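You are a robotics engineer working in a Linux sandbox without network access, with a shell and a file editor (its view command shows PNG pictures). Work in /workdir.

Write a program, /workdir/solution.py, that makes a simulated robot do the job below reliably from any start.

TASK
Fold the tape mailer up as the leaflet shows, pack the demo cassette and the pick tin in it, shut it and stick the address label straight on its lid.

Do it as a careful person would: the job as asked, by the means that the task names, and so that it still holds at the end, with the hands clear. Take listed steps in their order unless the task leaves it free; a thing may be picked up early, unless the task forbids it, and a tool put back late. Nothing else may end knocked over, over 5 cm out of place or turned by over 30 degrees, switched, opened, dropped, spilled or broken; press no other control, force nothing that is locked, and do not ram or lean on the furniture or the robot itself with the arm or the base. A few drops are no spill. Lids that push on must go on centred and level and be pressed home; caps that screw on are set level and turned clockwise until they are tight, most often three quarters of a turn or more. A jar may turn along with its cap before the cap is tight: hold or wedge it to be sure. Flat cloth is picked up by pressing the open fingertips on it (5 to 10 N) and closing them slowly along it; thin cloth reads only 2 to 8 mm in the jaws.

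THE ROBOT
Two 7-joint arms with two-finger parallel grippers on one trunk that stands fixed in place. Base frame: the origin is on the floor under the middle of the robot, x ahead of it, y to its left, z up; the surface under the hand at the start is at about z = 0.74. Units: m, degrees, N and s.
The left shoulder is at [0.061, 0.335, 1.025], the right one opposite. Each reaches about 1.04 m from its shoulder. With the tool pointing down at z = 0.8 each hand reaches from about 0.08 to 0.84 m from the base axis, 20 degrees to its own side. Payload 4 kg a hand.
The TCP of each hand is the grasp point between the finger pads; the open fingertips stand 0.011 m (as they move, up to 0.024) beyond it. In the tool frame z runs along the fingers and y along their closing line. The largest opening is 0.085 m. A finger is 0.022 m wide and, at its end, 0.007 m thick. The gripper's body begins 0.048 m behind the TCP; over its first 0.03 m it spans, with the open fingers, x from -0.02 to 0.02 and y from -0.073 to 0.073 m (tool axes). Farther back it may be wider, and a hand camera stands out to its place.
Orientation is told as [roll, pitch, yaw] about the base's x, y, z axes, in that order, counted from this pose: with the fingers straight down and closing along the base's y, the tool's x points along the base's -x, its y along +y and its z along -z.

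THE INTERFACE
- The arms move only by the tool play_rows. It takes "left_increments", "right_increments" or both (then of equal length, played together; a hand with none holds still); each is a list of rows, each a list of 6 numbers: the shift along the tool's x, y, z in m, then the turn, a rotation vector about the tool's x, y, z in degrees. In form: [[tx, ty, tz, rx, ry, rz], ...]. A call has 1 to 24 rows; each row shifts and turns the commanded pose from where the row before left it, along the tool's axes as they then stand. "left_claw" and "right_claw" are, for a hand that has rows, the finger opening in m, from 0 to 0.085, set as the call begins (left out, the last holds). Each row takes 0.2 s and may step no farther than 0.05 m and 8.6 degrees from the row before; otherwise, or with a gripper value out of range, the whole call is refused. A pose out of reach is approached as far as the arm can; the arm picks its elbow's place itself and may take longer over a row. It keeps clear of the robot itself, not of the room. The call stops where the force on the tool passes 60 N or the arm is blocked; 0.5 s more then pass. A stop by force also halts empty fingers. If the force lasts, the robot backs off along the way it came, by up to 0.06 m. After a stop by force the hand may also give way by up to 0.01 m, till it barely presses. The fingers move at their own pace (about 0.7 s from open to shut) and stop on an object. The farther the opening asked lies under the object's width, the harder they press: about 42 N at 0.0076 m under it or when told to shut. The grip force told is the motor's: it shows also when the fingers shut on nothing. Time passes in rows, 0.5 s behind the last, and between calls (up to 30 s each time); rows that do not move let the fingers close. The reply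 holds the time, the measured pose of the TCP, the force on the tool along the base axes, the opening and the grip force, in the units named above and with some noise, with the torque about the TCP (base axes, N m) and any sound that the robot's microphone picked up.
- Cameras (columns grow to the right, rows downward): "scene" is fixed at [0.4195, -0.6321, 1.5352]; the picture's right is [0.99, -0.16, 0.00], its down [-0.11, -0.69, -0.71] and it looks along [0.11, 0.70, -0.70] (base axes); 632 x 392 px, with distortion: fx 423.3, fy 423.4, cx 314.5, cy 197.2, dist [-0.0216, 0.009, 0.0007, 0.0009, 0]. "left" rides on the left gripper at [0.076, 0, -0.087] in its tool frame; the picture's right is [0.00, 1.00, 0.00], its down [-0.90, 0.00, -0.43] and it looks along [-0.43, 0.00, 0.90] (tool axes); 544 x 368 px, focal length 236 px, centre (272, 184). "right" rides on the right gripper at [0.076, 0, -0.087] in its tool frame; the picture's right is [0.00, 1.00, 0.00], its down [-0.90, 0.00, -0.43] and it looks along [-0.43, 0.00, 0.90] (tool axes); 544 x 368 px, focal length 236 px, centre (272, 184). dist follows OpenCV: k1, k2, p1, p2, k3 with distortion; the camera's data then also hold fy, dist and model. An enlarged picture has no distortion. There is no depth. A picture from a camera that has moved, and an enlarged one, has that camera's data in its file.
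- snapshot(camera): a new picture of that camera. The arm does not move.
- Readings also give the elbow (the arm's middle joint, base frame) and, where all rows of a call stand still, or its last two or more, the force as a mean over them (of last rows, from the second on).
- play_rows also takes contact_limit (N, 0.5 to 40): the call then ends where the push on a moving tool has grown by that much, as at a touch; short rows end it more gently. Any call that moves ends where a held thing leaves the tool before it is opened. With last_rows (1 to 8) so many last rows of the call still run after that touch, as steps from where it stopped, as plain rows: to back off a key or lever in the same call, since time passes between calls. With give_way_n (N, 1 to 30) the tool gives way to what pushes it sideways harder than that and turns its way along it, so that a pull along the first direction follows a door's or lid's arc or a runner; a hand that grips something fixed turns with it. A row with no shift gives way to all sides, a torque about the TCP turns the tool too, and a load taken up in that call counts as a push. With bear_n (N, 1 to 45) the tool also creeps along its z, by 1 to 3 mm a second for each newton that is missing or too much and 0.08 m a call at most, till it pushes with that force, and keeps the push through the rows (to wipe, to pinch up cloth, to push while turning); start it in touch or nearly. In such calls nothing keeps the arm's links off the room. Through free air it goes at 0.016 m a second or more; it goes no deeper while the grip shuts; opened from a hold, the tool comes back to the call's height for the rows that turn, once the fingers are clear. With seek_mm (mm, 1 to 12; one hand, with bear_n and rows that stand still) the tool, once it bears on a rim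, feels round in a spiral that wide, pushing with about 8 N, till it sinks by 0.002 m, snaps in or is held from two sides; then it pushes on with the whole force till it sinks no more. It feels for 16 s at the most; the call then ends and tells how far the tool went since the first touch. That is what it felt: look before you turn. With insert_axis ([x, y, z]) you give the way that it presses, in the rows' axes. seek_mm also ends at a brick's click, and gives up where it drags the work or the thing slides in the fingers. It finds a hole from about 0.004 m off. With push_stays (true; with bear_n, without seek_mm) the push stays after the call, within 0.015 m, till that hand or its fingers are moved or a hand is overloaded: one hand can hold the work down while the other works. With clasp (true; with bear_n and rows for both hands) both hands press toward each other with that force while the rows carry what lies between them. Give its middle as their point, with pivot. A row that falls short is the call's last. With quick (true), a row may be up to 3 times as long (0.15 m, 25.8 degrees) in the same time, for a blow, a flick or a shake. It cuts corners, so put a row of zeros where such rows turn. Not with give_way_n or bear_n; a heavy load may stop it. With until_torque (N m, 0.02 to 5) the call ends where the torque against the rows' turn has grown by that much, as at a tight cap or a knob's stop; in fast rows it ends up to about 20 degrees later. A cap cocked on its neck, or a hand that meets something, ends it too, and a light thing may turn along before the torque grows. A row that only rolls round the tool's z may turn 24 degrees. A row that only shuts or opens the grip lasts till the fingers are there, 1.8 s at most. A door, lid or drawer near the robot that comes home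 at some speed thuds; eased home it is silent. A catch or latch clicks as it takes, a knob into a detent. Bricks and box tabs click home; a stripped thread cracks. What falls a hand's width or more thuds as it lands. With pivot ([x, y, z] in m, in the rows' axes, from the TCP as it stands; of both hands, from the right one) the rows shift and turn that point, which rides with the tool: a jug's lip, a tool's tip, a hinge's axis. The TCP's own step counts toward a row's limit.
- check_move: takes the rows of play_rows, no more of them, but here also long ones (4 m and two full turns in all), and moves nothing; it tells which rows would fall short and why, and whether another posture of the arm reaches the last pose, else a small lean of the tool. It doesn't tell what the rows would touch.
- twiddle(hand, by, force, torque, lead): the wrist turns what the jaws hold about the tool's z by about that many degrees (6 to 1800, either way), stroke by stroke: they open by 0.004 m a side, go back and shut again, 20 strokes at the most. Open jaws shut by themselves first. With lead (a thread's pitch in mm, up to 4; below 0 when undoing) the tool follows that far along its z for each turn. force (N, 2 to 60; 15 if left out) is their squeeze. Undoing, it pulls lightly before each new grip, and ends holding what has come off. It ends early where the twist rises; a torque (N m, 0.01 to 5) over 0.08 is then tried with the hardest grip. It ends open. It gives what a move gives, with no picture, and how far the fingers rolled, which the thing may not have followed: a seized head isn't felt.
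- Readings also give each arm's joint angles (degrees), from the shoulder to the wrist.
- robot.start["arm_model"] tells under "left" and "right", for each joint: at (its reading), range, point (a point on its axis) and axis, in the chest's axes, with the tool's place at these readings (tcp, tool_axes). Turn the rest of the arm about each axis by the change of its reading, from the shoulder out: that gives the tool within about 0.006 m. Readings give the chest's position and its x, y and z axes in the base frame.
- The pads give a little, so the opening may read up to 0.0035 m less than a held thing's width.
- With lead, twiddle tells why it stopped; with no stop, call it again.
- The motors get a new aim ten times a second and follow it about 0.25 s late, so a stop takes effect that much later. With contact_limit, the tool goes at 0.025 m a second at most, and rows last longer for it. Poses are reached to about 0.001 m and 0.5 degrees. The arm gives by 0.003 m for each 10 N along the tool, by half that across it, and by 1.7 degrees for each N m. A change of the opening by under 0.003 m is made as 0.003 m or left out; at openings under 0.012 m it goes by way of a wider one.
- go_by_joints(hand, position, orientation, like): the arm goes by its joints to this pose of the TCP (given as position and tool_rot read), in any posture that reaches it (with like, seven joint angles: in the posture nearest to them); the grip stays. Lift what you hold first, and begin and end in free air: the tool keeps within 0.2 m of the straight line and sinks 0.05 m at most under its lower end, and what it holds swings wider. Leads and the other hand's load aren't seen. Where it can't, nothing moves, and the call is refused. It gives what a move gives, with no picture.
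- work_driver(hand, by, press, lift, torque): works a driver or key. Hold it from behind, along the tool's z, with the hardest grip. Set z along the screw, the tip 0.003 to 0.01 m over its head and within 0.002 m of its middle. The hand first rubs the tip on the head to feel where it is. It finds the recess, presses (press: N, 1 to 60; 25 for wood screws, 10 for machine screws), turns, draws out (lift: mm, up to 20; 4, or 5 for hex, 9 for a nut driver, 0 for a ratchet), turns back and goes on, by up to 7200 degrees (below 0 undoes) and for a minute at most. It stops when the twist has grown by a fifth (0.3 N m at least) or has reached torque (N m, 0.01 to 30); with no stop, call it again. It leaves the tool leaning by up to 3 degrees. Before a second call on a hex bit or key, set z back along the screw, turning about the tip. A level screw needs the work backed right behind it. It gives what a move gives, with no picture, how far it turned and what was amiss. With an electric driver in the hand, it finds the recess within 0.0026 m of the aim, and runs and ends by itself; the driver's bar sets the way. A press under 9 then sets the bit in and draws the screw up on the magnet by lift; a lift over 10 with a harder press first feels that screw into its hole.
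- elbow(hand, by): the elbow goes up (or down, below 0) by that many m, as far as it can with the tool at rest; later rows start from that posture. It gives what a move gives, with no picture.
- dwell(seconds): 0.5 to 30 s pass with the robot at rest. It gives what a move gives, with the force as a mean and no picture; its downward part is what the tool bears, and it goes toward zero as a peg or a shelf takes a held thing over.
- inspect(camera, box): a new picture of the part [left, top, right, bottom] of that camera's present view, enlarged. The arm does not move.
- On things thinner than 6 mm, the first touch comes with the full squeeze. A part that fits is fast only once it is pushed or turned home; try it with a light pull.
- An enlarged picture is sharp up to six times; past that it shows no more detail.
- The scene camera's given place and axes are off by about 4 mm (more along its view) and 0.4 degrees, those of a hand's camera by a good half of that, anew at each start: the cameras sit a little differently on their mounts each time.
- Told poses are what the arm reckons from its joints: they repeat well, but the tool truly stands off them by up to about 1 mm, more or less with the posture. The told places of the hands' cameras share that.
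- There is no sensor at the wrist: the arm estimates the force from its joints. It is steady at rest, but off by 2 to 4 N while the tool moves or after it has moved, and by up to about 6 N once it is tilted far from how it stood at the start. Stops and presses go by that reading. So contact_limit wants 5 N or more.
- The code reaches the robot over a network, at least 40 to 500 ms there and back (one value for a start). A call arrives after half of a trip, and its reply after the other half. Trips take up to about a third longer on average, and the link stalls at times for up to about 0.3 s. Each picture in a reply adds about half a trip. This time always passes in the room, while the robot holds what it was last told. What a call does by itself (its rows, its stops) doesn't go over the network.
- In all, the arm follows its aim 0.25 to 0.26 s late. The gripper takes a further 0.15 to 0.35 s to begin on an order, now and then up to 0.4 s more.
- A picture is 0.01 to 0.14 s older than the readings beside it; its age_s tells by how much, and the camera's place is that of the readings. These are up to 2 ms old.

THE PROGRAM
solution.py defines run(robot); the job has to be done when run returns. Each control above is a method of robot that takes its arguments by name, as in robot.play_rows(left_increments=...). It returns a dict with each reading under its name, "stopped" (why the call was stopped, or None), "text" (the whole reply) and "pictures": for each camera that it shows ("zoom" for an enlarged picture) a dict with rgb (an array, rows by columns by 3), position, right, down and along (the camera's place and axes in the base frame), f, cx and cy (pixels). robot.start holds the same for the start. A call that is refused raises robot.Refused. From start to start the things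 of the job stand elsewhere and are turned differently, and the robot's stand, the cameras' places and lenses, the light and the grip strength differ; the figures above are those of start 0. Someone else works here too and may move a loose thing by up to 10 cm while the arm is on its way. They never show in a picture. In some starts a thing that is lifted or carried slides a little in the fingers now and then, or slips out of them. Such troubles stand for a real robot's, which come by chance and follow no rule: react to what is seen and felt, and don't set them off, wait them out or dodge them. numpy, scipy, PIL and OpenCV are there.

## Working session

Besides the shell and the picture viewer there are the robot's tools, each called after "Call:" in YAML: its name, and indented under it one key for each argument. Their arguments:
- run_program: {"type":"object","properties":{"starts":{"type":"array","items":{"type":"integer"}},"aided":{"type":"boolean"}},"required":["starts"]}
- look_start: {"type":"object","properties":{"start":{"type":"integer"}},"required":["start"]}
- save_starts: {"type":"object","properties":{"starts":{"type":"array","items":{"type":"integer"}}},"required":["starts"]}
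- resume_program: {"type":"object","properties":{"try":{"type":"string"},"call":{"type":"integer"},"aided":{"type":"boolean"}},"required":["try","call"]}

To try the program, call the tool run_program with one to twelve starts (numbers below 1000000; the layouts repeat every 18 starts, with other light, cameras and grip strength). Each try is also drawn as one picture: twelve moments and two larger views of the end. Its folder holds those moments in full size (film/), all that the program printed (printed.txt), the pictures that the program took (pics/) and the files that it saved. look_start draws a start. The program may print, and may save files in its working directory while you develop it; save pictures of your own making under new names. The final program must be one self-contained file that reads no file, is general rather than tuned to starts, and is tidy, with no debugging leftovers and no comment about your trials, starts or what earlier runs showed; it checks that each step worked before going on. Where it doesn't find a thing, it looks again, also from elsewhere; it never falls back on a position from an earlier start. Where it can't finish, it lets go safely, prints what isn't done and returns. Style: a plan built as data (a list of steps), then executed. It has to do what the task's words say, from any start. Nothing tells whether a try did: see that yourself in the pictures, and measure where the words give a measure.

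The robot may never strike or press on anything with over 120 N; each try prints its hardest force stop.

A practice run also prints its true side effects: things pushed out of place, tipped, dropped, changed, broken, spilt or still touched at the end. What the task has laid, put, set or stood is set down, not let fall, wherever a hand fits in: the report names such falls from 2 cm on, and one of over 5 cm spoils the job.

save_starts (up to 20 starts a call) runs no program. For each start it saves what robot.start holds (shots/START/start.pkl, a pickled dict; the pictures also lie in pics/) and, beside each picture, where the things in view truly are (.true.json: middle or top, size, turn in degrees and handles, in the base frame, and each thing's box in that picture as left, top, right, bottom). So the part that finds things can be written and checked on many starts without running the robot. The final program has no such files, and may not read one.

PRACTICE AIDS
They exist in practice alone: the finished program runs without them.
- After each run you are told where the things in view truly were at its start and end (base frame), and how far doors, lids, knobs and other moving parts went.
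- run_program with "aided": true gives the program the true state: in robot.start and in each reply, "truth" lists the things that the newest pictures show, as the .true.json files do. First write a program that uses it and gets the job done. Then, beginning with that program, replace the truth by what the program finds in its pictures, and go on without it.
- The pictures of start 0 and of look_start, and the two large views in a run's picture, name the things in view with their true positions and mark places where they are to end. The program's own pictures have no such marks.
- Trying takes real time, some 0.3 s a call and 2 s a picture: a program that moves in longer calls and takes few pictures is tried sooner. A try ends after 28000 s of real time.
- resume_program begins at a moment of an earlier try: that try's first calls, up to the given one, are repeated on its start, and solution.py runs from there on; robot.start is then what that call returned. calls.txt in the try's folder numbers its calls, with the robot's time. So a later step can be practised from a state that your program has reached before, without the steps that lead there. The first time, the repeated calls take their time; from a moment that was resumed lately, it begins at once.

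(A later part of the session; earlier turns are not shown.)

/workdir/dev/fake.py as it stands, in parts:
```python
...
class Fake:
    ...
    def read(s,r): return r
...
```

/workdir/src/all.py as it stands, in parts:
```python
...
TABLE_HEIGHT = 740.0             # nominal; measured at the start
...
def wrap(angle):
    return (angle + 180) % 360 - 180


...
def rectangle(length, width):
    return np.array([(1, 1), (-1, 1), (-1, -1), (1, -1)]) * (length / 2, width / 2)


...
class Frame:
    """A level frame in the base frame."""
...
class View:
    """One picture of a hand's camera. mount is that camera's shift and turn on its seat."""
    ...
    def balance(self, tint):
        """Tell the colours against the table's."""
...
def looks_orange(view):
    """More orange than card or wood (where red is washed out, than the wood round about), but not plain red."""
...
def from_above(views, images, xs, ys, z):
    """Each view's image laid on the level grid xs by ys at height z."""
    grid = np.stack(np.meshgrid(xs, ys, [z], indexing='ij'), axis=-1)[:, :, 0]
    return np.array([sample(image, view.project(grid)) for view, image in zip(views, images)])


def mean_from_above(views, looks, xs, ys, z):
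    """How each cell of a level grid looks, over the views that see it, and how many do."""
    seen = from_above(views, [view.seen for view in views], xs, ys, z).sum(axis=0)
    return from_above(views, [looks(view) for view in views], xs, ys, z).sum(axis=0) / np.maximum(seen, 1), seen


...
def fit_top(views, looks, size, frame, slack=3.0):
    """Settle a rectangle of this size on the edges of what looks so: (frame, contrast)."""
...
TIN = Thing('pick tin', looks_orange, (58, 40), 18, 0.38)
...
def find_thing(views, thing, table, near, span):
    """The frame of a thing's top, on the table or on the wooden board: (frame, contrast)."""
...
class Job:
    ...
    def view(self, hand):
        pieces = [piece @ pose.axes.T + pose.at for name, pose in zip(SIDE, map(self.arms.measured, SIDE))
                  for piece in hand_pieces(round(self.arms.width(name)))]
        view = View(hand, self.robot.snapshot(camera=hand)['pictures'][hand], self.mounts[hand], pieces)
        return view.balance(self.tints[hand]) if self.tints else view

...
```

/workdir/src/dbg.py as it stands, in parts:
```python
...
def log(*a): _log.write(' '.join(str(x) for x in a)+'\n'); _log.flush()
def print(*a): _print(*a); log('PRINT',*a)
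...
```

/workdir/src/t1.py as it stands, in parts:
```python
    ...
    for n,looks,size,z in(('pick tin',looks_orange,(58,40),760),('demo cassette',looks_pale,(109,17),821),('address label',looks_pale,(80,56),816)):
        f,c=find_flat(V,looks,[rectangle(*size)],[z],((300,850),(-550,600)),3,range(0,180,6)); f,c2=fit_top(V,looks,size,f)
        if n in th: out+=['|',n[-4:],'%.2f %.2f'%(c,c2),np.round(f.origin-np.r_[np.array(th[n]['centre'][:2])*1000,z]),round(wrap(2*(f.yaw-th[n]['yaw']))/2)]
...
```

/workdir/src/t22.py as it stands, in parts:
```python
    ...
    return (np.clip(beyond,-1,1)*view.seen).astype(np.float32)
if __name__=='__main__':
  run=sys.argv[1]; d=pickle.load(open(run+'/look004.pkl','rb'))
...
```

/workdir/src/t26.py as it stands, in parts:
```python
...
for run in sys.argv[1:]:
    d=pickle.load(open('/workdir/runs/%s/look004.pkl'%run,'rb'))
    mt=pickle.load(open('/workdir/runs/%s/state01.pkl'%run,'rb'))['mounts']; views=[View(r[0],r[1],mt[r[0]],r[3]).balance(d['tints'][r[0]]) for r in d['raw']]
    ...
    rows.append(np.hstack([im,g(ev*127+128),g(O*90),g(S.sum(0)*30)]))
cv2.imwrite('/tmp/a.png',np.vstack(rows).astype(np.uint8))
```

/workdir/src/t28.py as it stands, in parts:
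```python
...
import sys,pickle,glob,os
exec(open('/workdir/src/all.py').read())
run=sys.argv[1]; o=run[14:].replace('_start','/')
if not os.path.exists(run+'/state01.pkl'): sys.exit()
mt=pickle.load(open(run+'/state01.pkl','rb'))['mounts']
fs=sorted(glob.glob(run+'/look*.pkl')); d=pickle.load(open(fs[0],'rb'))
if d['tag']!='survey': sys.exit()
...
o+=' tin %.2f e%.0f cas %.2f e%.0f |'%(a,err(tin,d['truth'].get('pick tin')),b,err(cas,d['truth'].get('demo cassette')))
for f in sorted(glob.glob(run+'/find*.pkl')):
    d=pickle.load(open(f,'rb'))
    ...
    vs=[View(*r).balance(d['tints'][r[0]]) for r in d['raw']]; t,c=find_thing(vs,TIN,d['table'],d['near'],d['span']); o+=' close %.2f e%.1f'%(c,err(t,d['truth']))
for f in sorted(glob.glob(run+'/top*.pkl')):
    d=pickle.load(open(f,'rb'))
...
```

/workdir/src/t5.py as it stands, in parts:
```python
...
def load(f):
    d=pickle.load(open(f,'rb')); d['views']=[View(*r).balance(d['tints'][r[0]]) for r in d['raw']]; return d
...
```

```bash
cd /workdir; for s in 115 129 138; do echo == $s; sed -n '/^STEP 10/,/^STEP 11/p' runs/102_start$s/log.txt | cut -c1-170 | head -32; done; sed -n '/^STEP 6/,/^STEP 7/p' runs/102_start115/log.txt | cut -c1-150 | head -20; grep -h "shows" runs/102_*/log.txt | xargs
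```

```text
== 115
STEP 10 pack the pick tin call 324 t=584/1607
  find#27 pick tin 0.73 [524.8 417.7 770.5] 99 err [1.1 2.  1.5] -0.1
  top#28 0.91 [ 1.1 -1.1  0.1] -0.2
   width left 40.0
   width left 40.0
  play c333 cost 0.05
   width left 40.0
  look#29 c341 q0.84 (401 147 91) err [1.4 0.6] -0.5 front=89/? back=89/? Linner=91/87 RbackE=83/89 Rtop=89/92 Rinner=91/87
  shows 0.30
  find#30 pick tin 0.24 [453.3 412.3 770.5] 156 err [  56.2 -264.3   -7.5] -25.0
  find#31 pick tin 0.38 [455.3 408.1 770.5] 100 err [ 246.6 -101.2   -7.5] -81.3
PRINT pack the pick tin: the pick tin was not found
  look#32 c352 q0.88 (401 147 91) err [1.4 0.7] -0.4 front=88/? back=89/? Linner=91/87 RbackE=83/89 Rtop=89/92 Rinner=91/87
  shows 0.65
STEP 11 turn the left wing in call 352 t=627/1699
== 129
STEP 10 pack the pick tin call 284 t=529/1375
  find#24 pick tin 0.79 [541.5 323.2 770.2] -1 err [0.5 1.2 1.2] 0.7
  top#25 0.01 [-2.1 -1.5  0. ] 9.8
  find#26 pick tin 0.69 [552.3 296.6 770.2] -2 err [0.3 2.6 1.2] -0.1
  top#27 0.61 [ 3.5 -2.3  0.1] 1.2
   width left 46.0
  find#28 pick tin 0.69 [551.  300.1 770.2] -1 err [-0.   1.1  1.2] 1.3
  top#29 0.83 [-0.3  2.9 -0. ] -0.5
   width left 58.4
   TEXT 310 stopped in row 7 (left hand): the held thing left the tool; the commanded pose is now the measured one
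   width left 0.0
PRINT pack the pick tin: the left jaws read 0.0 mm
  look#30 c316 q0.87 (439 -64 92) err [-0.8 -0.2] -0.4 front=87/? back=90/? Linner=91/88 RbackE=83/89 Rtop=90/83 Rinner=91/96
  shows 0.00
  find#31 pick tin 0.67 [554.7 301.9 770.2] -1 err [-0.3  0.8  1.2] 0.6
  top#32 0.88 [ 3.9 -1.7  0. ] -0.3
   width left 45.6
  find#33 pick tin 0.72 [554.9 305.  770.2] -1 err [-0.1  1.   1.2] 1.2
  top#34 0.86 [-0.5  2.9 -0. ] -0.2
   width left 58.0
   width left 58.0
  play c335 cost 0.01
   width left 58.0
  look#35 c343 q0.86 (439 -64 92) err [-1.2 -0.1] -0.4 front=87/? back=90/? LbackE=87/89 Linner=91/88 Rtop=90/83 Rinner=91/96
  shows 0.90
STEP 11 turn the left wing in call 343 t=636/1611
== 138
STEP 10 pack the pick tin call 310 t=539/1508
  find#26 pick tin 0.36 [483.1 263.7 770. ] 80 err [-48.7   4.9   1. ] -85.5
  find#27 pick tin 0.21 [478.  282.7 770. ] 169 err [12.  31.3  1. ] 2.6
PRINT pack the pick tin: the pick tin was not found
  look#28 c321 q0.88 (457 -11 90) err [-0.4  0.7] -0.0 front=88/? back=90/? LbackE=87/89 Linner=91/88 Rtop=90/87
  shows 0.00
  find#29 pick tin 0.32 [484.6 263.9 770. ] 81 err [-48.3   4.1   1. ] -84.7
  find#30 pick tin 0.24 [479.  283.8 770. ] 168 err [11.  30.1  1. ] 2.0
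PRINT pack the pick tin: the pick tin was not found
  look#31 c332 q0.89 (457 -11 90) err [-0.4  1. ] -0.1 front=88/? back=90/? Linner=91/88 RbackE=84/89 Rtop=90/87
  shows 0.00
  find#32 pick tin 0.36 [481.5 264.2 770. ] 78 err [-48.8   4.1   1. ] -88.4
  find#33 pick tin 0.18 [486.2 280.8 770. ] 166 err [ 2.2 31.7  1. ] 0.1
PRINT pack the pick tin: the pick tin was not found
  look#34 c343 q0.88 (457 -11 90) err [-0.2  0.9] -0.0 front=88/? back=90/? Linner=91/88 RbackE=84/89 Rtop=90/87
  shows 0.00
PRINT Gave up (it did not work in 3 attempts). Not done: pack the pick tin; turn the left wing in; turn the right wing in; bend the tuck flap; shut the lid; stick the lab
END call 343 real 1594
STEP 6 roll the left side over its ears call 138 t=262/642
  play c138 cost 0.18
   hold r F [-0.3 -0.6 18.9] aim off [ -7.3   3.  -16.8]
  glance#16 c143 q0.72 (412 48 74) err [0.8 0. ] 0.3 LbackE=90/87 RfrontE=1/-10 RbackE=-1/-7
   give l [ 2.3 -0.5  2. ]
   give l [ 4.6 -1.5  1.8]
   give l [ 6.5 -1.1 -0.5]
   width left 0.0
PRINT roll the left side over its ears: the left jaws read 0.0 mm
  look#17 c164 q0.79 (411 47 74) err [0.2 1.1] 0.1 front=83/? back=83/? LbackE=90/87 Louter=-3/? Ltop=-18/-0 Linner=28/0 RfrontE=1/-10 RbackE=-2/-7
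  play c164 cost 0.17
   hold r F [ 0.   0.3 19.9] aim off [ -6.1   3.4 -17.6]
  glance#18 c169 q0.76 (412 48 74) err [1.6 0.2] 0.3 LbackE=91/87 RfrontE=1/-10 RbackE=-2/-7
   give l [ 1.  -0.7  2. ]
   give l [ 2.3 -1.3  2. ]
   give l [ 4.5 -1.   0.7]
   width left 2.9
   give l [-0.7 -0.5 10.1]
   give l [-0.2 -0.1  0.5]
   ARMS 146 44 44 click_side
shows 1.00 shows 0.30 shows 0.65 shows 0.92 shows 0.91 shows 0.95 shows 0.00 shows 0.90 shows 0.99 shows 0.69 shows 1.00 shows 0.60 shows 0.99 shows 0.00 shows 0.00 shows 0.00 shows 0.90 shows 0.90 shows 0.93 shows 0.89 shows 1.00 shows 0.90 shows 0.98 shows 0.90 shows 1.00 shows 0.61 shows 0.98 shows 0.92
```

```bash
cd /workdir/src; cat > t30.py <<'E'
# raw pictures with the orange evidence
import sys,pickle
exec(open('/workdir/src/all.py').read())
rows=[]
for f in sys.argv[1:]:
    d=pickle.load(open('/workdir/runs/'+f+'.pkl','rb')); r=d['raw'][0]; v=View(*r).balance(d['tints'][r[0]])
    g=lambda a:np.repeat(np.clip(a,0,255)[...,None],3,2)
    rows.append(np.hstack([r[1]['rgb'][:,:,::-1],g(looks_orange(v)*127+128),g(v.orange*100)]))
cv2.imwrite('/tmp/a.png',cv2.resize(np.vstack(rows).astype(np.uint8),None,fx=.8,fy=.8,interpolation=cv2.INTER_AREA))
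E
ls ../runs/102_start138/find* ../runs/102_start131/find* ../runs/102_start115/find*
```

```text
../runs/102_start115/find025.pkl
../runs/102_start115/find027.pkl
../runs/102_start115/find030.pkl
../runs/102_start115/find031.pkl
../runs/102_start115/find042.pkl
../runs/102_start131/find023.pkl
../runs/102_start131/find026.pkl
../runs/102_start131/find037.pkl
../runs/102_start138/find024.pkl
../runs/102_start138/find026.pkl
../runs/102_start138/find027.pkl
../runs/102_start138/find029.pkl
../runs/102_start138/find030.pkl
../runs/102_start138/find032.pkl
../runs/102_start138/find033.pkl
```

```bash
cd /workdir/src; python3 t30.py 102_start138/find026 102_start131/find026 102_start115/find030
```

```text
(no output)
```

View /tmp/a.png

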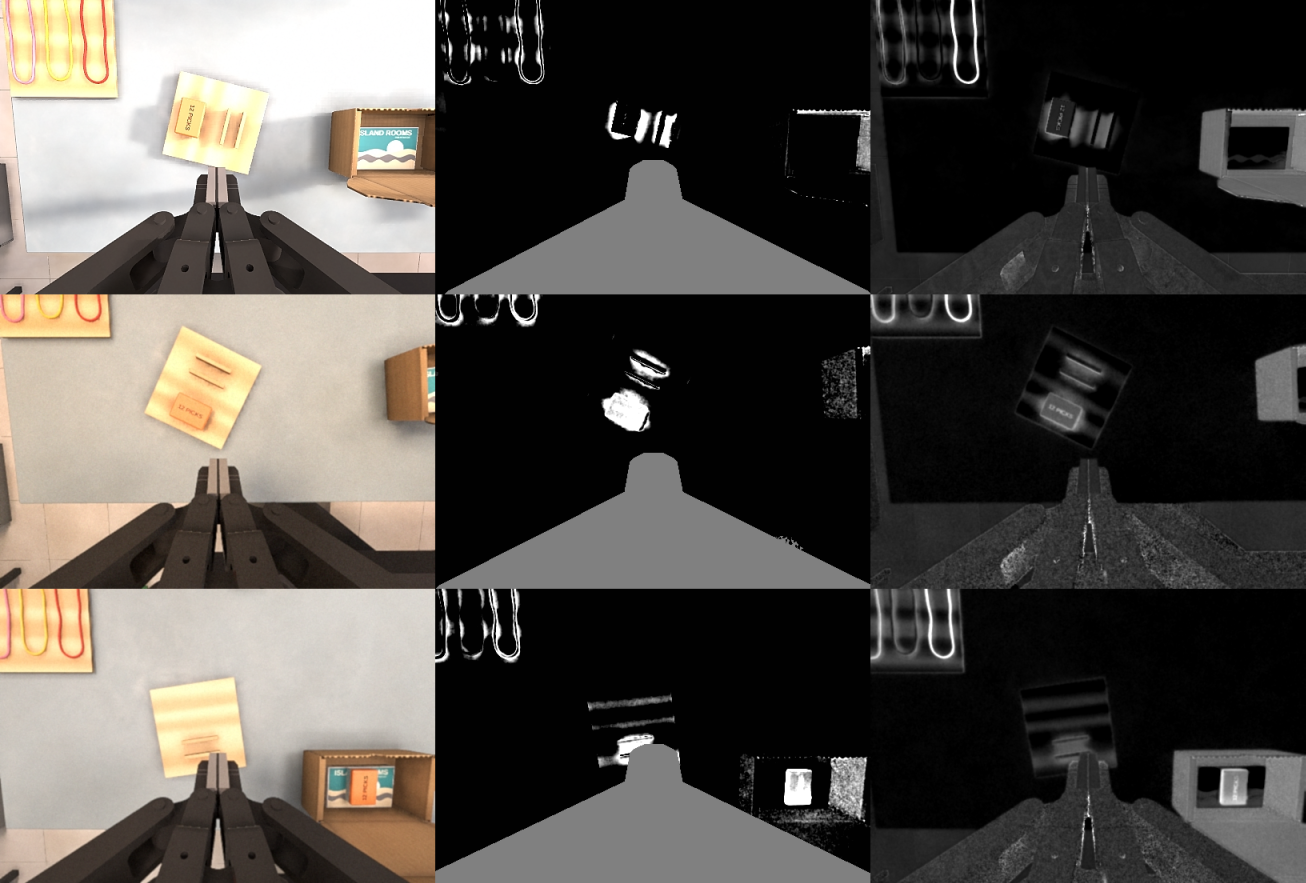

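```bash
cd /workdir/src; cat > t30.py <<'E'
# tin from above: colours, warm, green/blue, evidence
import sys,pickle
exec(open('/workdir/src/all.py').read())
rows=[]
for f in sys.argv[1:]:
    d=pickle.load(open('/workdir/runs/'+f+'.pkl','rb'))
    c=np.array(d['truth']['centre'])*1000 if 'truth' in d else d['frame']
    for r in d['raw'][:1]:
        v=View(*r).balance(d['tints'][r[0]]); xs,ys=c[0]+np.arange(100,-100,-1.),c[1]+np.arange(110,-110,-1.)
        fa=lambda im:from_above([v],[im.astype(np.float32)],xs,ys,769)[0]
        g=lambda a:np.repeat(np.clip(fa(a),0,255)[...,None],3,2)
        im=np.stack([fa(v.colours[k]) for k in(2,1,0)],-1); print(f,im[90:110,100:120].reshape(-1,3).mean(0)[::-1].round())
        rows.append(np.hstack([np.clip(im,0,255),g(v.colours[2]),g(v.warm*110),g(v.orange*100),g(looks_orange(v)*127+128)]))
cv2.imwrite('/tmp/a.png',np.vstack(rows).astype(np.uint8))
E
python3 t30.py 102_start138/find026 102_start138/find027 102_start131/find026 102_start129/find024  102_start188/$(basename $(ls ../runs/102_start188/find*|sed -n 2p) .pkl)
```

```text
102_start138/find026 [243. 217. 141.]
102_start138/find027 [240. 206. 134.]
102_start131/find026 [252. 182. 112.]
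102_start129/find024 [241. 160. 104.]
102_start188/find027 [245. 158.  96.]
```

View /tmp/a.png

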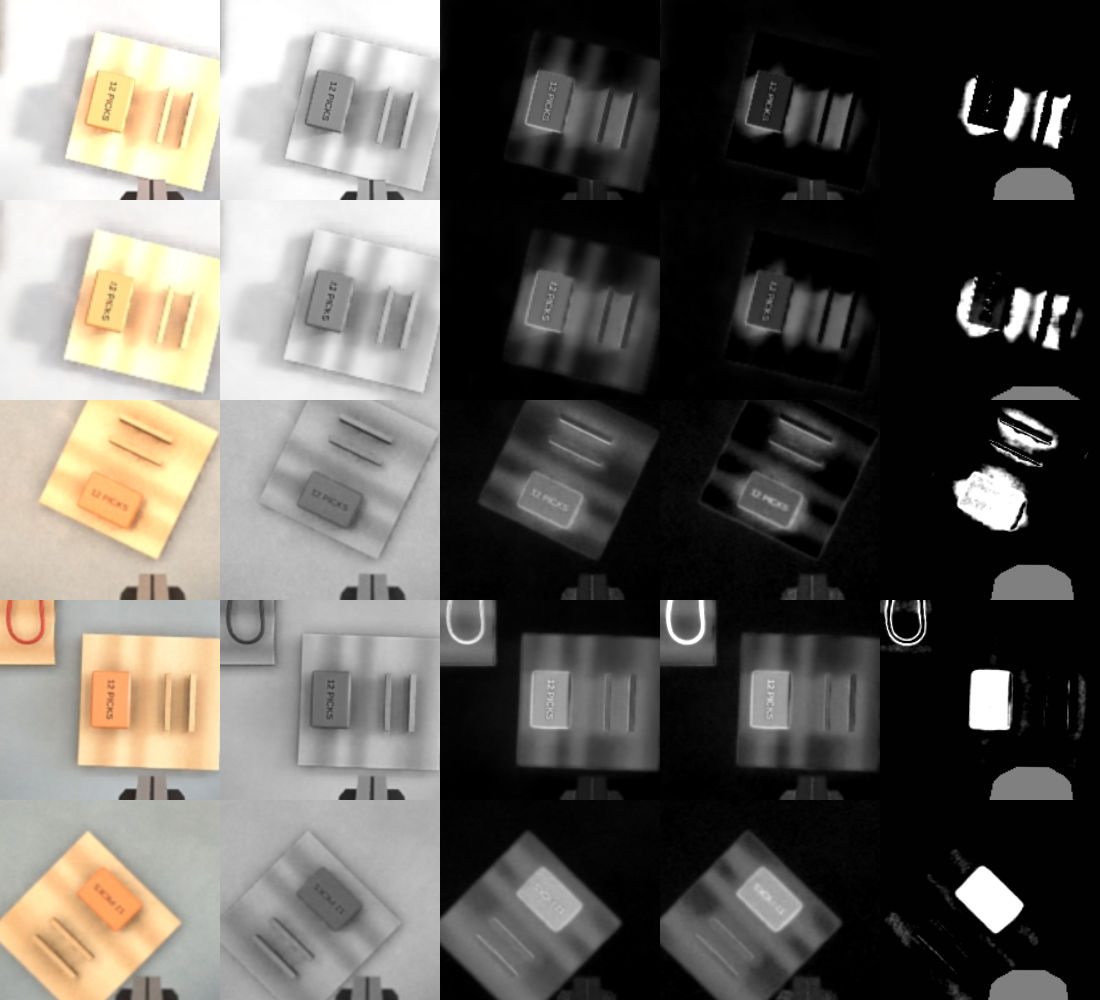

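```bash
cd /workdir/src; cat > t31.py <<'E'
# evaluate tin evidence on all saved pictures: t31.py VARIANT RUNDIR
import sys,pickle,glob,os
exec(open('/workdir/src/all.py').read())
def make(sig=12,soft=.08,margin=.03,lo=225):
    def f(view):
        washed=np.clip((view.colours[0]-lo)/10,-1,1)
        wood=view.warm[(washed>0)&(view.warm>.25)]
        level_=np.percentile(wood,40) if wood.size else 1
        about=cv2.GaussianBlur(np.maximum(view.warm,level_).astype(np.float32),(0,0),view.focal*sig/(view.centre[2]-TABLE_HEIGHT))
        beyond=np.maximum((view.orange-1.3)/.2,np.minimum(washed,(view.warm-about-margin)/soft))
        return (np.clip(np.minimum(beyond,(view.warm-.65*view.orange)/.08),-1,1)*view.seen).astype(np.float32)
    return f
def maps(ev,size,cell=3):
    out=[]; radius=int(np.hypot(*size)/2/cell)+5
    for yaw in range(0,180,12):
        inside=np.zeros((2*radius+1,)*2,np.uint8); c=rectangle(*size)@Frame(0,0,0,yaw).axes[:2,:2].T/cell+radius
        cv2.fillConvexPoly(inside,np.round(c[:,::-1]*8).astype(np.int32),1,shift=3); ring=ndimage.binary_dilation(inside,iterations=4)&(inside==0)
        out.append(cv2.filter2D(ev,-1,(inside/inside.sum()-ring/ring.sum()).astype(np.float32)/2))
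    return np.max(out,0)
def judge(lk,views,table,near,span,t):
    cache={id(v):lk(v) for v in views}; l2=lambda v:cache[id(v)]
    xs,ys=(np.arange(a-40,b+40,3.) for a,b in zip(np.subtract(near[:2],span),np.add(near[:2],span)))
    c=np.array(t['centre'])*1000; d=np.hypot(*np.meshgrid(xs-c[0],ys-c[1],indexing='ij'))
    ev,S=mean_from_above(views,l2,xs,ys,c[2]+9); ev[S<.9]=-1; m=maps(ev,TIN.size); k=np.unravel_index(np.where(d>35,m,-9).argmax(),m.shape)
    if d.min()>5 or c[2]>765: true=(np.nan,)*4
    else:
        f,con=find_thing(views,TIN._replace(looks=l2),table,c,12); true=(m[d<12].max(),con,np.linalg.norm(f.origin[:2]-c[:2]),abs(wrap(2*(f.yaw-t['yaw']))/2))
    f,fc=find_thing(views,TIN._replace(looks=l2),table,(xs[k[0]],ys[k[1]]),4)
    return (*true,m[k],fc)
def one(a):
    var,run=a; lk=eval(var); out=[]; name=run[14:].replace('_start','/')
    if not os.path.exists(run+'/state01.pkl'): return out
    mt=pickle.load(open(run+'/state01.pkl','rb'))['mounts']; fs=sorted(glob.glob(run+'/look*.pkl')); d=pickle.load(open(fs[0],'rb'))
    if d['tag']=='survey' and d['truth'].get('pick tin'):
        views=[View(r[0],r[1],mt[r[0]],r[3]).balance(d['tints'][r[0]]) for r in d['raw']]
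        out.append(('survey',name,judge(lk,views,d['values'][2],(560,0),(260,600),d['truth']['pick tin'])))
    for f in sorted(glob.glob(run+'/find*.pkl')):
        d=pickle.load(open(f,'rb'))
        if d['thing']=='pick tin' and d['truth']: out.append(('close',name+'#'+f[-6:-4],judge(lk,[View(*r).balance(d['tints'][r[0]]) for r in d['raw']],d['table'],d['near'],d['span'],d['truth'])))
    for f in sorted(glob.glob(run+'/top*.pkl')):
        d=pickle.load(open(f,'rb'))
        if tuple(d['size'])!=TIN.size: continue
        vs=[View(*r).balance(d['tints'][r[0]]) for r in d['raw']]; fr=Frame(*d['frame']); t,c=fit_top(vs,lk,TIN.size,fr,.3); out.append(('top',name+'#'+f[-6:-4],(c,np.linalg.norm(t.origin-fr.origin))))
    return out
if __name__=='__main__':
    from multiprocessing import Pool
    runs=[r for p in sys.argv[1].split(',') for r in sorted(glob.glob('/workdir/runs/'+p))]
    for var in sys.argv[2:]:
        res=sum(Pool(2).map(one,[(var,r) for r in runs],1),[]); print('==',var)
        for kind in('survey','close'):
            R=[(n,v) for k,n,v in res if k==kind]; ok=[(n,v) for n,v in R if v[0]==v[0]]
            print(kind,'margin',' '.join('%s:%.2f/%.2f'%(n,v[0],v[4]) for n,v in sorted(ok,key=lambda r:r[1][0]-r[1][4])[:4]))
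            print('   true contrast',' '.join('%s:%.2f'%(n,v[1]) for n,v in sorted(ok,key=lambda r:r[1][1])[:4]),'| false',' '.join('%s:%.2f'%(n,v[5]) for n,v in sorted(R,key=lambda r:-r[1][5])[:3]))
            print('   err',' '.join('%s:%.1f'%(n,v[2]) for n,v in sorted(ok,key=lambda r:-r[1][2])[:3]),'yaw %.1f'%max(v[3] for n,v in ok))
        print('top',' '.join('%s:%.2f/%.1f'%(n,*v) for n,v in sorted([(n,v) for k,n,v in res if k=='top'],key=lambda r:r[1][0])[:6]))
E
time python3 t31.py '102_*,097_start63,094_start46,094_start55,097_start103,089_start42' looks_orange 'make()' 'make(20,.1,.05)'
```

```text
== looks_orange
survey margin 097/63:0.35/0.35 102/138:0.59/0.36 102/131:0.56/0.30 094/46:0.67/0.30
   true contrast 097/63:0.21 102/131:0.39 102/139:0.39 102/129:0.39 | false 102/154:0.46 102/134:0.43 089/42:0.32
   err 097/63:10.2 102/134:6.5 094/46:3.0 yaw 88.3
close margin 102/138#26:0.22/0.43 102/138#29:0.22/0.43 102/138#32:0.26/0.37 102/138#33:0.27/0.38
   true contrast 102/138#27:0.20 102/138#33:0.23 102/138#32:0.24 102/138#30:0.26 | false 102/180#24:0.80 102/154#26:0.79 102/129#24:0.79
   err 102/138#30:17.3 102/138#27:15.1 102/138#33:14.3 yaw 89.1
top 089/42#29:0.00/1.6 102/129#25:0.01/2.6 102/129#27:0.61/4.1 094/46#30:0.72/4.7 089/42#31:0.80/2.5 102/123#26:0.83/2.7
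== make()
survey margin 097/63:0.24/0.23 102/115:0.40/0.26 102/162:0.52/0.31 094/46:0.52/0.30
   true contrast 097/63:0.22 102/139:0.38 094/46:0.38 102/129:0.40 | false 102/154:0.45 097/103:0.43 089/42:0.31
   err 097/63:10.3 102/134:6.1 094/46:3.5 yaw 88.5
close margin 102/138#32:0.27/0.31 102/138#27:0.29/0.31 102/138#33:0.29/0.31 102/138#29:0.31/0.32
   true contrast 102/138#32:0.29 102/138#27:0.30 102/138#33:0.30 102/138#30:0.30 | false 102/180#24:0.79 089/42#28:0.78 102/154#26:0.78
   err 102/138#32:9.8 102/138#29:5.5 102/138#26:4.5 yaw 86.4
top 102/129#25:0.15/18.4 102/129#27:0.61/4.1 094/46#30:0.65/1.6 102/129#29:0.78/3.0 089/42#29:0.79/30.4 089/42#31:0.79/2.5
== make(20,.1,.05)
survey margin 097/63:0.32/0.27 102/115:0.49/0.26 102/138:0.61/0.35 102/162:0.59/0.33
   true contrast 097/63:0.28 102/139:0.38 094/46:0.39 102/129:0.40 | false 102/154:0.45 097/103:0.43 102/134:0.42
   err 102/134:5.9 094/46:3.4 094/55:2.7 yaw 1.2
close margin 102/138#32:0.41/0.33 097/63#25:0.68/0.60 102/138#27:0.43/0.34 102/138#33:0.44/0.34
   true contrast 102/138#33:0.30 102/138#27:0.31 102/138#30:0.31 102/138#29:0.38 | false 102/180#24:0.78 089/42#28:0.78 102/154#26:0.78
   err 102/138#29:5.5 102/138#26:4.6 102/138#27:4.6 yaw 1.8
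top 102/129#25:0.32/20.3 102/129#27:0.61/4.1 094/46#30:0.65/1.5 102/129#29:0.76/3.0 089/42#29:0.79/30.4 089/42#31:0.79/2.5
real	0m27.833s
user	0m50.287s
sys	0m1.392s
```

```bash
cd /workdir/src; python3 - <<'E'
s=open('t31.py').read()
s=s.replace("ring=ndimage.binary_dilation(inside,iterations=4)&(inside==0)\n","ring=ndimage.binary_dilation(inside,iterations=BAND[0])&(inside==0); inside&=~ndimage.binary_erosion(inside,iterations=BAND[1])\n")
s=s.replace("range(0,180,12)","range(0,180,6)")
s=s.replace("def make(sig=12,soft=.08,margin=.03,lo=225):\n","""BAND=[4,20]
import inspect
exec(open('/workdir/src/p2_vision.py').read()+open('/workdir/src/p1_base.py').read()[:0])
_src=open('/workdir/src/all.py').read(); _src=_src[_src.index('def find_flat'):_src.index('def fit_top')]
exec(_src.replace("iterations=4) & (inside == 0)","iterations=BAND[0]) & (inside == 0); inside&=~ndimage.binary_erosion(inside,iterations=BAND[1])"))
def make(sig=12,soft=.08,margin=.03,lo=225,band=(4,20)):
    BAND[:]=band
""")
s=s.replace("    return (*true,m[k],fc)","    if np.linalg.norm(f.origin[:2]-c[:2])<20 or fc>.7: return (*true,0,0)\n    return (*true,m[k],fc)")
open('t31.py','w').write(s)
E
time python3 t31.py '102_*,097_start63,094_start46,094_start55,097_start103,089_start42' 'make(5,.04,0,225,(2,2))' 'make(8,.05,.01,225,(2,2))' 'make(8,.05,.01,225,(2,3))' 'make(5,.02,.01,215,(2,2))'
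```

```text
== make(5,.04,0,225,(2,2))
survey margin 097/63:0.34/0.27 102/138:0.42/0.28 094/46:0.37/0.21 102/162:0.46/0.30
   true contrast 097/63:0.13 094/46:0.38 102/139:0.38 102/134:0.40 | false 089/42:0.31 102/188:0.30 102/162:0.28
   err 097/63:9.1 102/134:6.7 094/46:3.5 yaw 1.2
close margin 102/138#33:0.29/0.37 102/138#30:0.31/0.38 102/138#32:0.32/0.39 102/138#26:0.34/0.38
   true contrast 102/138#30:0.27 102/138#32:0.30 102/138#26:0.30 102/138#27:0.34 | false 102/115#31:0.49 102/131#26:0.44 102/115#30:0.37
   err 102/138#30:10.4 102/138#32:9.3 102/138#26:9.3 yaw 89.5
top 102/129#25:0.27/18.4 102/129#27:0.61/4.1 094/46#30:0.64/1.3 089/42#29:0.79/30.4 089/42#31:0.79/2.5 102/123#26:0.82/2.7
== make(8,.05,.01,225,(2,2))
survey margin 097/63:0.37/0.30 102/138:0.46/0.32 102/188:0.52/0.34 094/46:0.38/0.20
   true contrast 097/63:0.27 102/139:0.38 094/46:0.38 102/129:0.40 | false 102/188:0.32 089/42:0.31 102/115:0.29
   err 102/134:6.6 094/46:3.5 094/55:2.8 yaw 1.2
close margin 102/138#30:0.35/0.39 102/138#33:0.34/0.38 102/138#32:0.33/0.36 102/138#27:0.35/0.36
   true contrast 102/138#33:0.32 102/138#27:0.32 102/138#30:0.33 102/138#29:0.41 | false 102/115#30:0.37 097/63#25:0.33 102/138#33:0.32
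   err 102/138#29:5.7 102/138#27:4.2 102/138#26:4.2 yaw 1.2
top 102/129#25:0.08/7.8 102/129#27:0.61/4.1 094/46#30:0.65/1.5 089/42#29:0.79/30.4 089/42#31:0.79/2.5 102/129#29:0.79/3.1
== make(8,.05,.01,225,(2,3))
survey margin 097/63:0.29/0.32 102/115:0.44/0.31 102/162:0.48/0.32 102/131:0.49/0.32
   true contrast 097/63:0.23 102/139:0.38 094/46:0.38 102/129:0.40 | false 102/188:0.32 102/131:0.31 089/42:0.31
   err 097/63:10.6 102/134:6.6 094/46:3.5 yaw 88.7
close margin 102/138#30:0.32/0.42 102/138#33:0.31/0.39 102/138#27:0.31/0.37 102/138#26:0.34/0.33
   true contrast 102/138#33:0.32 102/138#27:0.32 102/138#30:0.33 102/138#29:0.41 | false 102/115#31:0.47 102/115#30:0.37 097/63#25:0.33
   err 102/138#29:5.7 102/138#27:4.2 102/138#26:4.2 yaw 1.2
top 102/129#25:0.08/7.8 102/129#27:0.61/4.1 094/46#30:0.65/1.5 089/42#29:0.79/30.4 089/42#31:0.79/2.5 102/129#29:0.79/3.1
== make(5,.02,.01,215,(2,2))
survey margin 097/63:0.36/0.28 102/138:0.43/0.29 094/46:0.36/0.22 102/188:0.51/0.34
   true contrast 097/63:0.14 094/46:0.37 102/139:0.38 102/129:0.40 | false 102/188:0.32 089/42:0.31 102/131:0.28
   err 097/63:9.7 102/134:6.1 094/46:3.5 yaw 1.2
close margin 102/138#32:0.33/0.45 102/138#33:0.29/0.40 102/138#26:0.33/0.42 102/138#30:0.31/0.39
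   true contrast 102/138#27:0.19 102/138#30:0.30 102/138#26:0.32 102/138#32:0.33 | false 102/131#26:0.49 102/115#30:0.43 102/138#32:0.38
   err 102/138#27:16.2 102/138#26:11.0 102/138#32:10.8 yaw 89.5
top 102/129#25:0.09/9.6 102/129#27:0.61/4.1 094/46#30:0.64/1.3 089/42#29:0.79/30.4 089/42#31:0.79/2.5 102/123#26:0.82/2.7
real	0m37.236s
user	1m7.156s
sys	0m1.645s
```

```bash
cd /workdir/src; cat > t30.py <<'E'
import sys,pickle
exec(open('t31.py').read().split("if __name__")[0])
rows=[]
for f in sys.argv[1:]:
    d=pickle.load(open('/workdir/runs/'+f+'.pkl','rb'))
    c=np.array(d['truth']['centre'])*1000 if 'truth' in d else d['frame']
    for r in d['raw'][:1]:
        v=View(*r).balance(d['tints'][r[0]]); xs,ys=c[0]+np.arange(65,-65,-.6),c[1]+np.arange(65,-90,-.6)
        fa=lambda im:from_above([v],[im.astype(np.float32)],xs,ys,769)[0]
        g=lambda a:np.repeat(np.clip(fa(a),0,255)[...,None],3,2)
        im=np.stack([fa(v.colours[k]) for k in(2,1,0)],-1)
        hp=lambda a,s:a-cv2.GaussianBlur(a,(0,0),s)
        rows.append(np.hstack([np.clip(im,0,255),g(make(5,.04,0)(v)*127+128),g(hp(v.warm,4)*1500+128),g(-hp(np.log(v.colours[2]),4)*1500+128)]))
cv2.imwrite('/tmp/a.png',np.vstack(rows).astype(np.uint8))
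E
python3 t30.py 102_start138/find026 102_start131/find026 102_start129/find024
```

```text
(no output)
```

View /tmp/a.png

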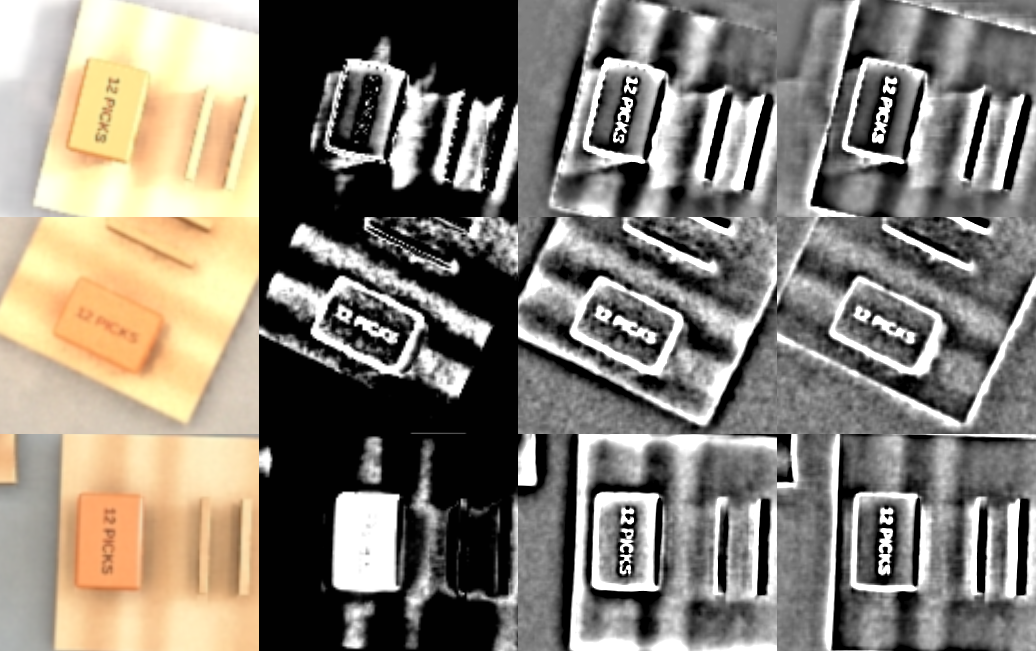

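```bash
cd /workdir/src; python3 - <<'E'
s=open('t31.py').read()
s=s.replace("def maps(ev","""def fence(sig=2.5,thr=.03,lo=600,hi=2400,grow=2,base=None):
    def f(view):
        rim=view.warm-cv2.GaussianBlur(view.warm,(0,0),sig)>thr
        patches=ndimage.label((view.warm>.5)&(view.colours[0]>215)&~rim)[0]
        areas=np.bincount(patches.ravel())*((view.centre[2]-TABLE_HEIGHT-30)/view.focal)**2
        fenced=ndimage.binary_fill_holes(ndimage.binary_dilation(((areas>lo)&(areas<hi))[patches],iterations=grow))
        beyond=np.minimum((view.orange-1.3)/.2,(view.warm-.65*view.orange)/.08) if base is None else base(view)
        return (np.where(fenced,1,np.clip(beyond,-1,1))*view.seen).astype(np.float32)
    return f
def maps(ev""",1)
open('t31.py','w').write(s)
s=open('t30.py').read()
s=s.replace("g(make(5,.04,0)(v)*127+128),g(hp(v.warm,4)*1500+128),g(-hp(np.log(v.colours[2]),4)*1500+128)","g(fence()(v)*127+128),g((hp(v.warm,2.5)>.03)*255),g((hp(v.warm,2)>.015)*255)")
open('t30.py','w').write(s)
E
python3 t30.py 102_start138/find026 102_start138/find027 102_start131/find026 102_start129/find024; time python3 t31.py '102_*,097_start63,094_start46,094_start55,097_start103,089_start42' 'fence()' 'fence(2,.015)' 'fence(2.5,.02,500,2600)'
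```

```text
== fence()
survey margin 102/162:0.31/0.24 102/138:0.37/0.25 094/46:0.37/0.23 102/129:0.43/0.30
   true contrast 094/46:0.20 102/138:0.23 102/129:0.26 102/162:0.30 | false 089/42:0.31 102/188:0.25 102/131:0.25
   err 102/134:8.4 102/129:4.3 102/115:3.6 yaw 1.7
close margin 102/138#27:0.41/0.48 102/138#29:0.33/0.40 102/138#33:0.51/0.47 102/138#26:0.33/0.27
   true contrast 102/138#29:0.20 102/138#26:0.25 102/138#30:0.31 102/138#27:0.33 | false 102/138#29:0.35 102/131#26:0.35 102/115#30:0.34
   err 102/138#29:14.0 102/138#30:11.3 102/138#33:10.8 yaw 3.4
top 102/129#25:0.24/25.7 102/129#27:0.39/4.3 102/188#28:0.46/5.5 102/129#34:0.53/1.4 094/46#30:0.65/1.4 102/115#28:0.76/1.8
== fence(2,.015)
survey margin 097/63:0.25/0.27 102/162:0.25/0.26 102/138:0.37/0.25 094/46:0.39/0.24
   true contrast 094/46:0.18 097/63:0.20 102/138:0.21 102/134:0.24 | false 089/42:0.31 094/55:0.23 102/115:0.23
   err 102/134:13.3 097/63:10.3 094/46:5.0 yaw 72.8
close margin 102/138#30:0.51/0.56 102/138#26:0.28/0.27 094/46#29:0.65/0.58 102/138#32:0.36/0.28
   true contrast 102/138#26:0.24 102/138#29:0.33 102/138#33:0.35 102/138#27:0.36 | false 102/115#30:0.45 102/131#26:0.35 102/138#29:0.34
   err 102/138#26:11.9 102/138#30:10.9 102/138#33:10.8 yaw 2.9
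top 102/129#25:0.24/25.7 102/129#27:0.39/4.3 102/188#28:0.46/5.5 102/129#34:0.53/1.4 094/46#30:0.65/1.4 102/115#28:0.76/1.8
== fence(2.5,.02,500,2600)
survey margin 102/138:0.33/0.31 094/46:0.38/0.31 102/162:0.37/0.26 097/103:0.45/0.34
   true contrast 102/138:0.17 094/46:0.19 102/134:0.25 102/129:0.30 | false 102/131:0.25 102/115:0.23 097/103:0.22
   err 102/134:13.4 097/103:3.8 094/46:3.8 yaw 7.4
close margin 094/46#29:0.55/0.58 102/138#30:0.54/0.52 102/138#26:0.38/0.35 097/63#25:0.50/0.43
   true contrast 102/138#26:0.26 102/138#27:0.35 102/138#33:0.35 097/63#25:0.36 | false 102/115#30:0.43 102/138#29:0.37 102/182#25:0.36
   err 102/138#26:19.2 102/138#29:11.7 102/138#27:11.0 yaw 5.8
top 102/129#25:0.24/25.7 102/129#27:0.39/4.4 102/188#28:0.46/5.5 102/129#34:0.53/1.4 094/46#30:0.65/1.4 102/123#26:0.74/3.0
real	0m30.923s
user	0m55.808s
sys	0m0.861s
```

View /tmp/a.png

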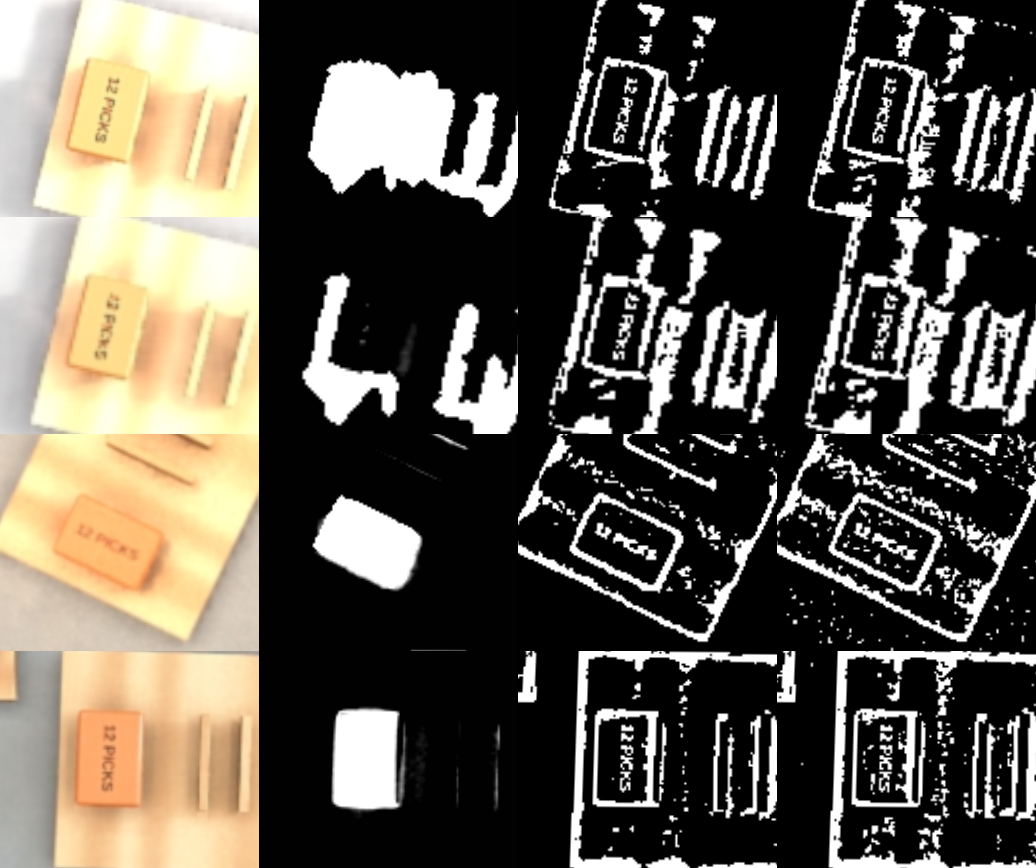

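```bash
cd /workdir/src; cat > t32.py <<'E'
# evaluate rim template for the tin on all saved pictures
import sys,pickle,glob,os
exec(open('/workdir/src/all.py').read())
def bars(w=3,text=(34,6),size=(57,39)):
    l,b=size
    return [rectangle(l,w)+(0,s*b/2) for s in(1,-1)]+[rectangle(w,b)+(s*l/2,0) for s in(1,-1)]+([rectangle(*text)] if text else [])
def ridge(sig=2.5,soft=.03,off=.015,gate=.5):
    def f(view):
        hp=view.warm-cv2.GaussianBlur(view.warm,(0,0),sig)
        return (np.clip(np.minimum((hp-off)/soft,(view.warm-gate)/.1),-1,1)*view.seen).astype(np.float32)
    return f
def maps(ev,outlines,cell):
    out=[]; radius=int(36/cell)+5; yaws=np.arange(0,180,4)
    for yaw in yaws:
        inside=np.zeros((2*radius+1,)*2,np.uint8)
        for o in outlines:
            c=o@Frame(0,0,0,yaw).axes[:2,:2].T/cell+radius; cv2.fillConvexPoly(inside,np.round(c[:,::-1]*8).astype(np.int32),1,shift=3)
        ring=ndimage.binary_dilation(inside,iterations=4)&(inside==0)
        out.append(cv2.filter2D(ev,-1,(inside/inside.sum()-ring/ring.sum()).astype(np.float32)/2))
    return np.max(out,0),yaws[np.argmax(out,0)]
def judge(var,views,near,span,c,yaw,z):
    lk,outl,cell=var
    xs,ys=(np.arange(a-40,b+40,cell) for a,b in zip(np.subtract(near[:2],span),np.add(near[:2],span)))
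    d=np.hypot(*np.meshgrid(xs-c[0],ys-c[1],indexing='ij'))
    ev,S=mean_from_above(views,lk,xs,ys,z); ev[S<.9]=-1; m,Y_=maps(ev,outl,cell); k=np.unravel_index(np.where(d<14,m,-9).argmax(),m.shape)
    return m[k] if d.min()<5 else np.nan,m[d>(35 if len(views)>1 else 14)].max(),d[k],abs(wrap(2*(Y_[k]-yaw))/2)
def one(a):
    var,run=a; var=eval(var); out=[]; name=run[14:].replace('_start','/')
    if not os.path.exists(run+'/state01.pkl'): return out
    mt=pickle.load(open(run+'/state01.pkl','rb'))['mounts']; fs=sorted(glob.glob(run+'/look*.pkl')); d=pickle.load(open(fs[0],'rb'))
    tr=lambda t:(np.array(t['centre'])*1000,t['yaw'],t['centre'][2]*1000+10)
    if d['tag']=='survey' and d['truth'].get('pick tin'):
        views=[View(r[0],r[1],mt[r[0]],r[3]).balance(d['tints'][r[0]]) for r in d['raw']]
        out.append(('survey',name,judge(var,views,(560,0),(260,600),*tr(d['truth']['pick tin']))))
    for f in sorted(glob.glob(run+'/find*.pkl')):
        d=pickle.load(open(f,'rb'))
        if d['thing']=='pick tin' and d['truth'] and d['truth']['centre'][2]<.765: out.append(('close',name+'#'+f[-6:-4],judge(var,[View(*r).balance(d['tints'][r[0]]) for r in d['raw']],d['near'],d['span'],*tr(d['truth']))))
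    for f in sorted(glob.glob(run+'/top*.pkl')):
        d=pickle.load(open(f,'rb'))
        if tuple(d['size'])!=TIN.size: continue
        vs=[View(*r).balance(d['tints'][r[0]]) for r in d['raw']]; fr=d['frame']; out.append(('top',name+'#'+f[-6:-4],judge(var,vs,fr,30,fr,fr[3],fr[2])))
    return out
if __name__=='__main__':
    from multiprocessing import Pool
    runs=[r for p in sys.argv[1].split(',') for r in sorted(glob.glob('/workdir/runs/'+p))]
    for var in sys.argv[2:]:
        res=sum(Pool(2).map(one,[(var,r) for r in runs],1),[]); print('==',var)
        for kind in('survey','close','top'):
            R=[(n,v) for k,n,v in res if k==kind]; ok=[(n,v) for n,v in R if v[0]==v[0]]
            print(kind,' '.join('%s:%.2f/%.2f'%(n,v[0],v[1]) for n,v in sorted(ok,key=lambda r:r[1][0]-r[1][1])[:5]),'| med %.2f/%.2f maxfalse %.2f'%(*np.median([v[:2] for n,v in ok],0),np.sort([v[1] for n,v in R])[-3]),'err %.1f %.1f'%tuple(np.sort([v[2:] for n,v in ok],0)[-3]))
E
time python3 t32.py '102_*,097_start63,094_start46,094_start55,097_start103,089_start42' 'ridge(),bars(1),2' 'ridge(),bars(1,None),2' 'ridge(2,.02,.01,.6),bars(.5,(34,4)),1.5'
```

```text
== ridge(),bars(1),2
survey 102/188:0.16/0.30 102/138:0.15/0.26 102/180:0.17/0.28 102/123:0.18/0.25 102/129:0.20/0.25 | med 0.26/0.25 maxfalse 0.29 err 12.2 2.0
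close 102/138#30:0.23/0.42 102/138#27:0.22/0.41 102/138#33:0.25/0.41 089/42#36:0.19/0.28 089/42#33:0.21/0.28 | med 0.27/0.27 maxfalse 0.41 err 13.4 3.0
top 102/188#28:0.22/0.41 094/55#29:0.22/0.41 094/46#30:0.21/0.39 102/180#25:0.21/0.39 102/123#26:0.24/0.41 | med 0.23/0.34 maxfalse 0.41 err 11.7 89.5
== ridge(),bars(1,None),2
survey 102/123:0.21/0.35 102/139:0.24/0.33 102/188:0.19/0.29 102/129:0.27/0.35 089/42:0.18/0.23 | med 0.27/0.28 maxfalse 0.33 err 9.2 2.0
close 102/123#25:0.28/0.42 102/139#27:0.23/0.33 102/180#24:0.26/0.36 089/42#36:0.29/0.38 102/129#24:0.31/0.39 | med 0.34/0.34 maxfalse 0.39 err 12.2 6.0
top 102/129#25:0.34/0.50 102/129#27:0.27/0.41 089/42#31:0.27/0.41 089/42#37:0.28/0.40 102/180#25:0.30/0.40 | med 0.32/0.39 maxfalse 0.41 err 11.7 89.5
== ridge(2,.02,.01,.6),bars(.5,(34,4)),1.5
survey 102/123:0.16/0.26 102/188:0.16/0.25 102/180:0.18/0.24 097/103:0.19/0.25 102/138:0.16/0.21 | med 0.23/0.24 maxfalse 0.27 err 11.6 2.0
close 102/154#26:0.23/0.34 102/138#27:0.29/0.40 102/138#33:0.30/0.39 089/42#36:0.18/0.26 089/42#33:0.19/0.26 | med 0.29/0.26 maxfalse 0.36 err 12.8 2.0
top 102/123#26:0.20/0.44 094/55#29:0.21/0.39 102/131#27:0.22/0.39 097/103#28:0.21/0.37 102/180#25:0.22/0.37 | med 0.22/0.35 maxfalse 0.39 err 12.7 89.2
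real	0m36.291s
user	1m2.948s
sys	0m4.052s
```

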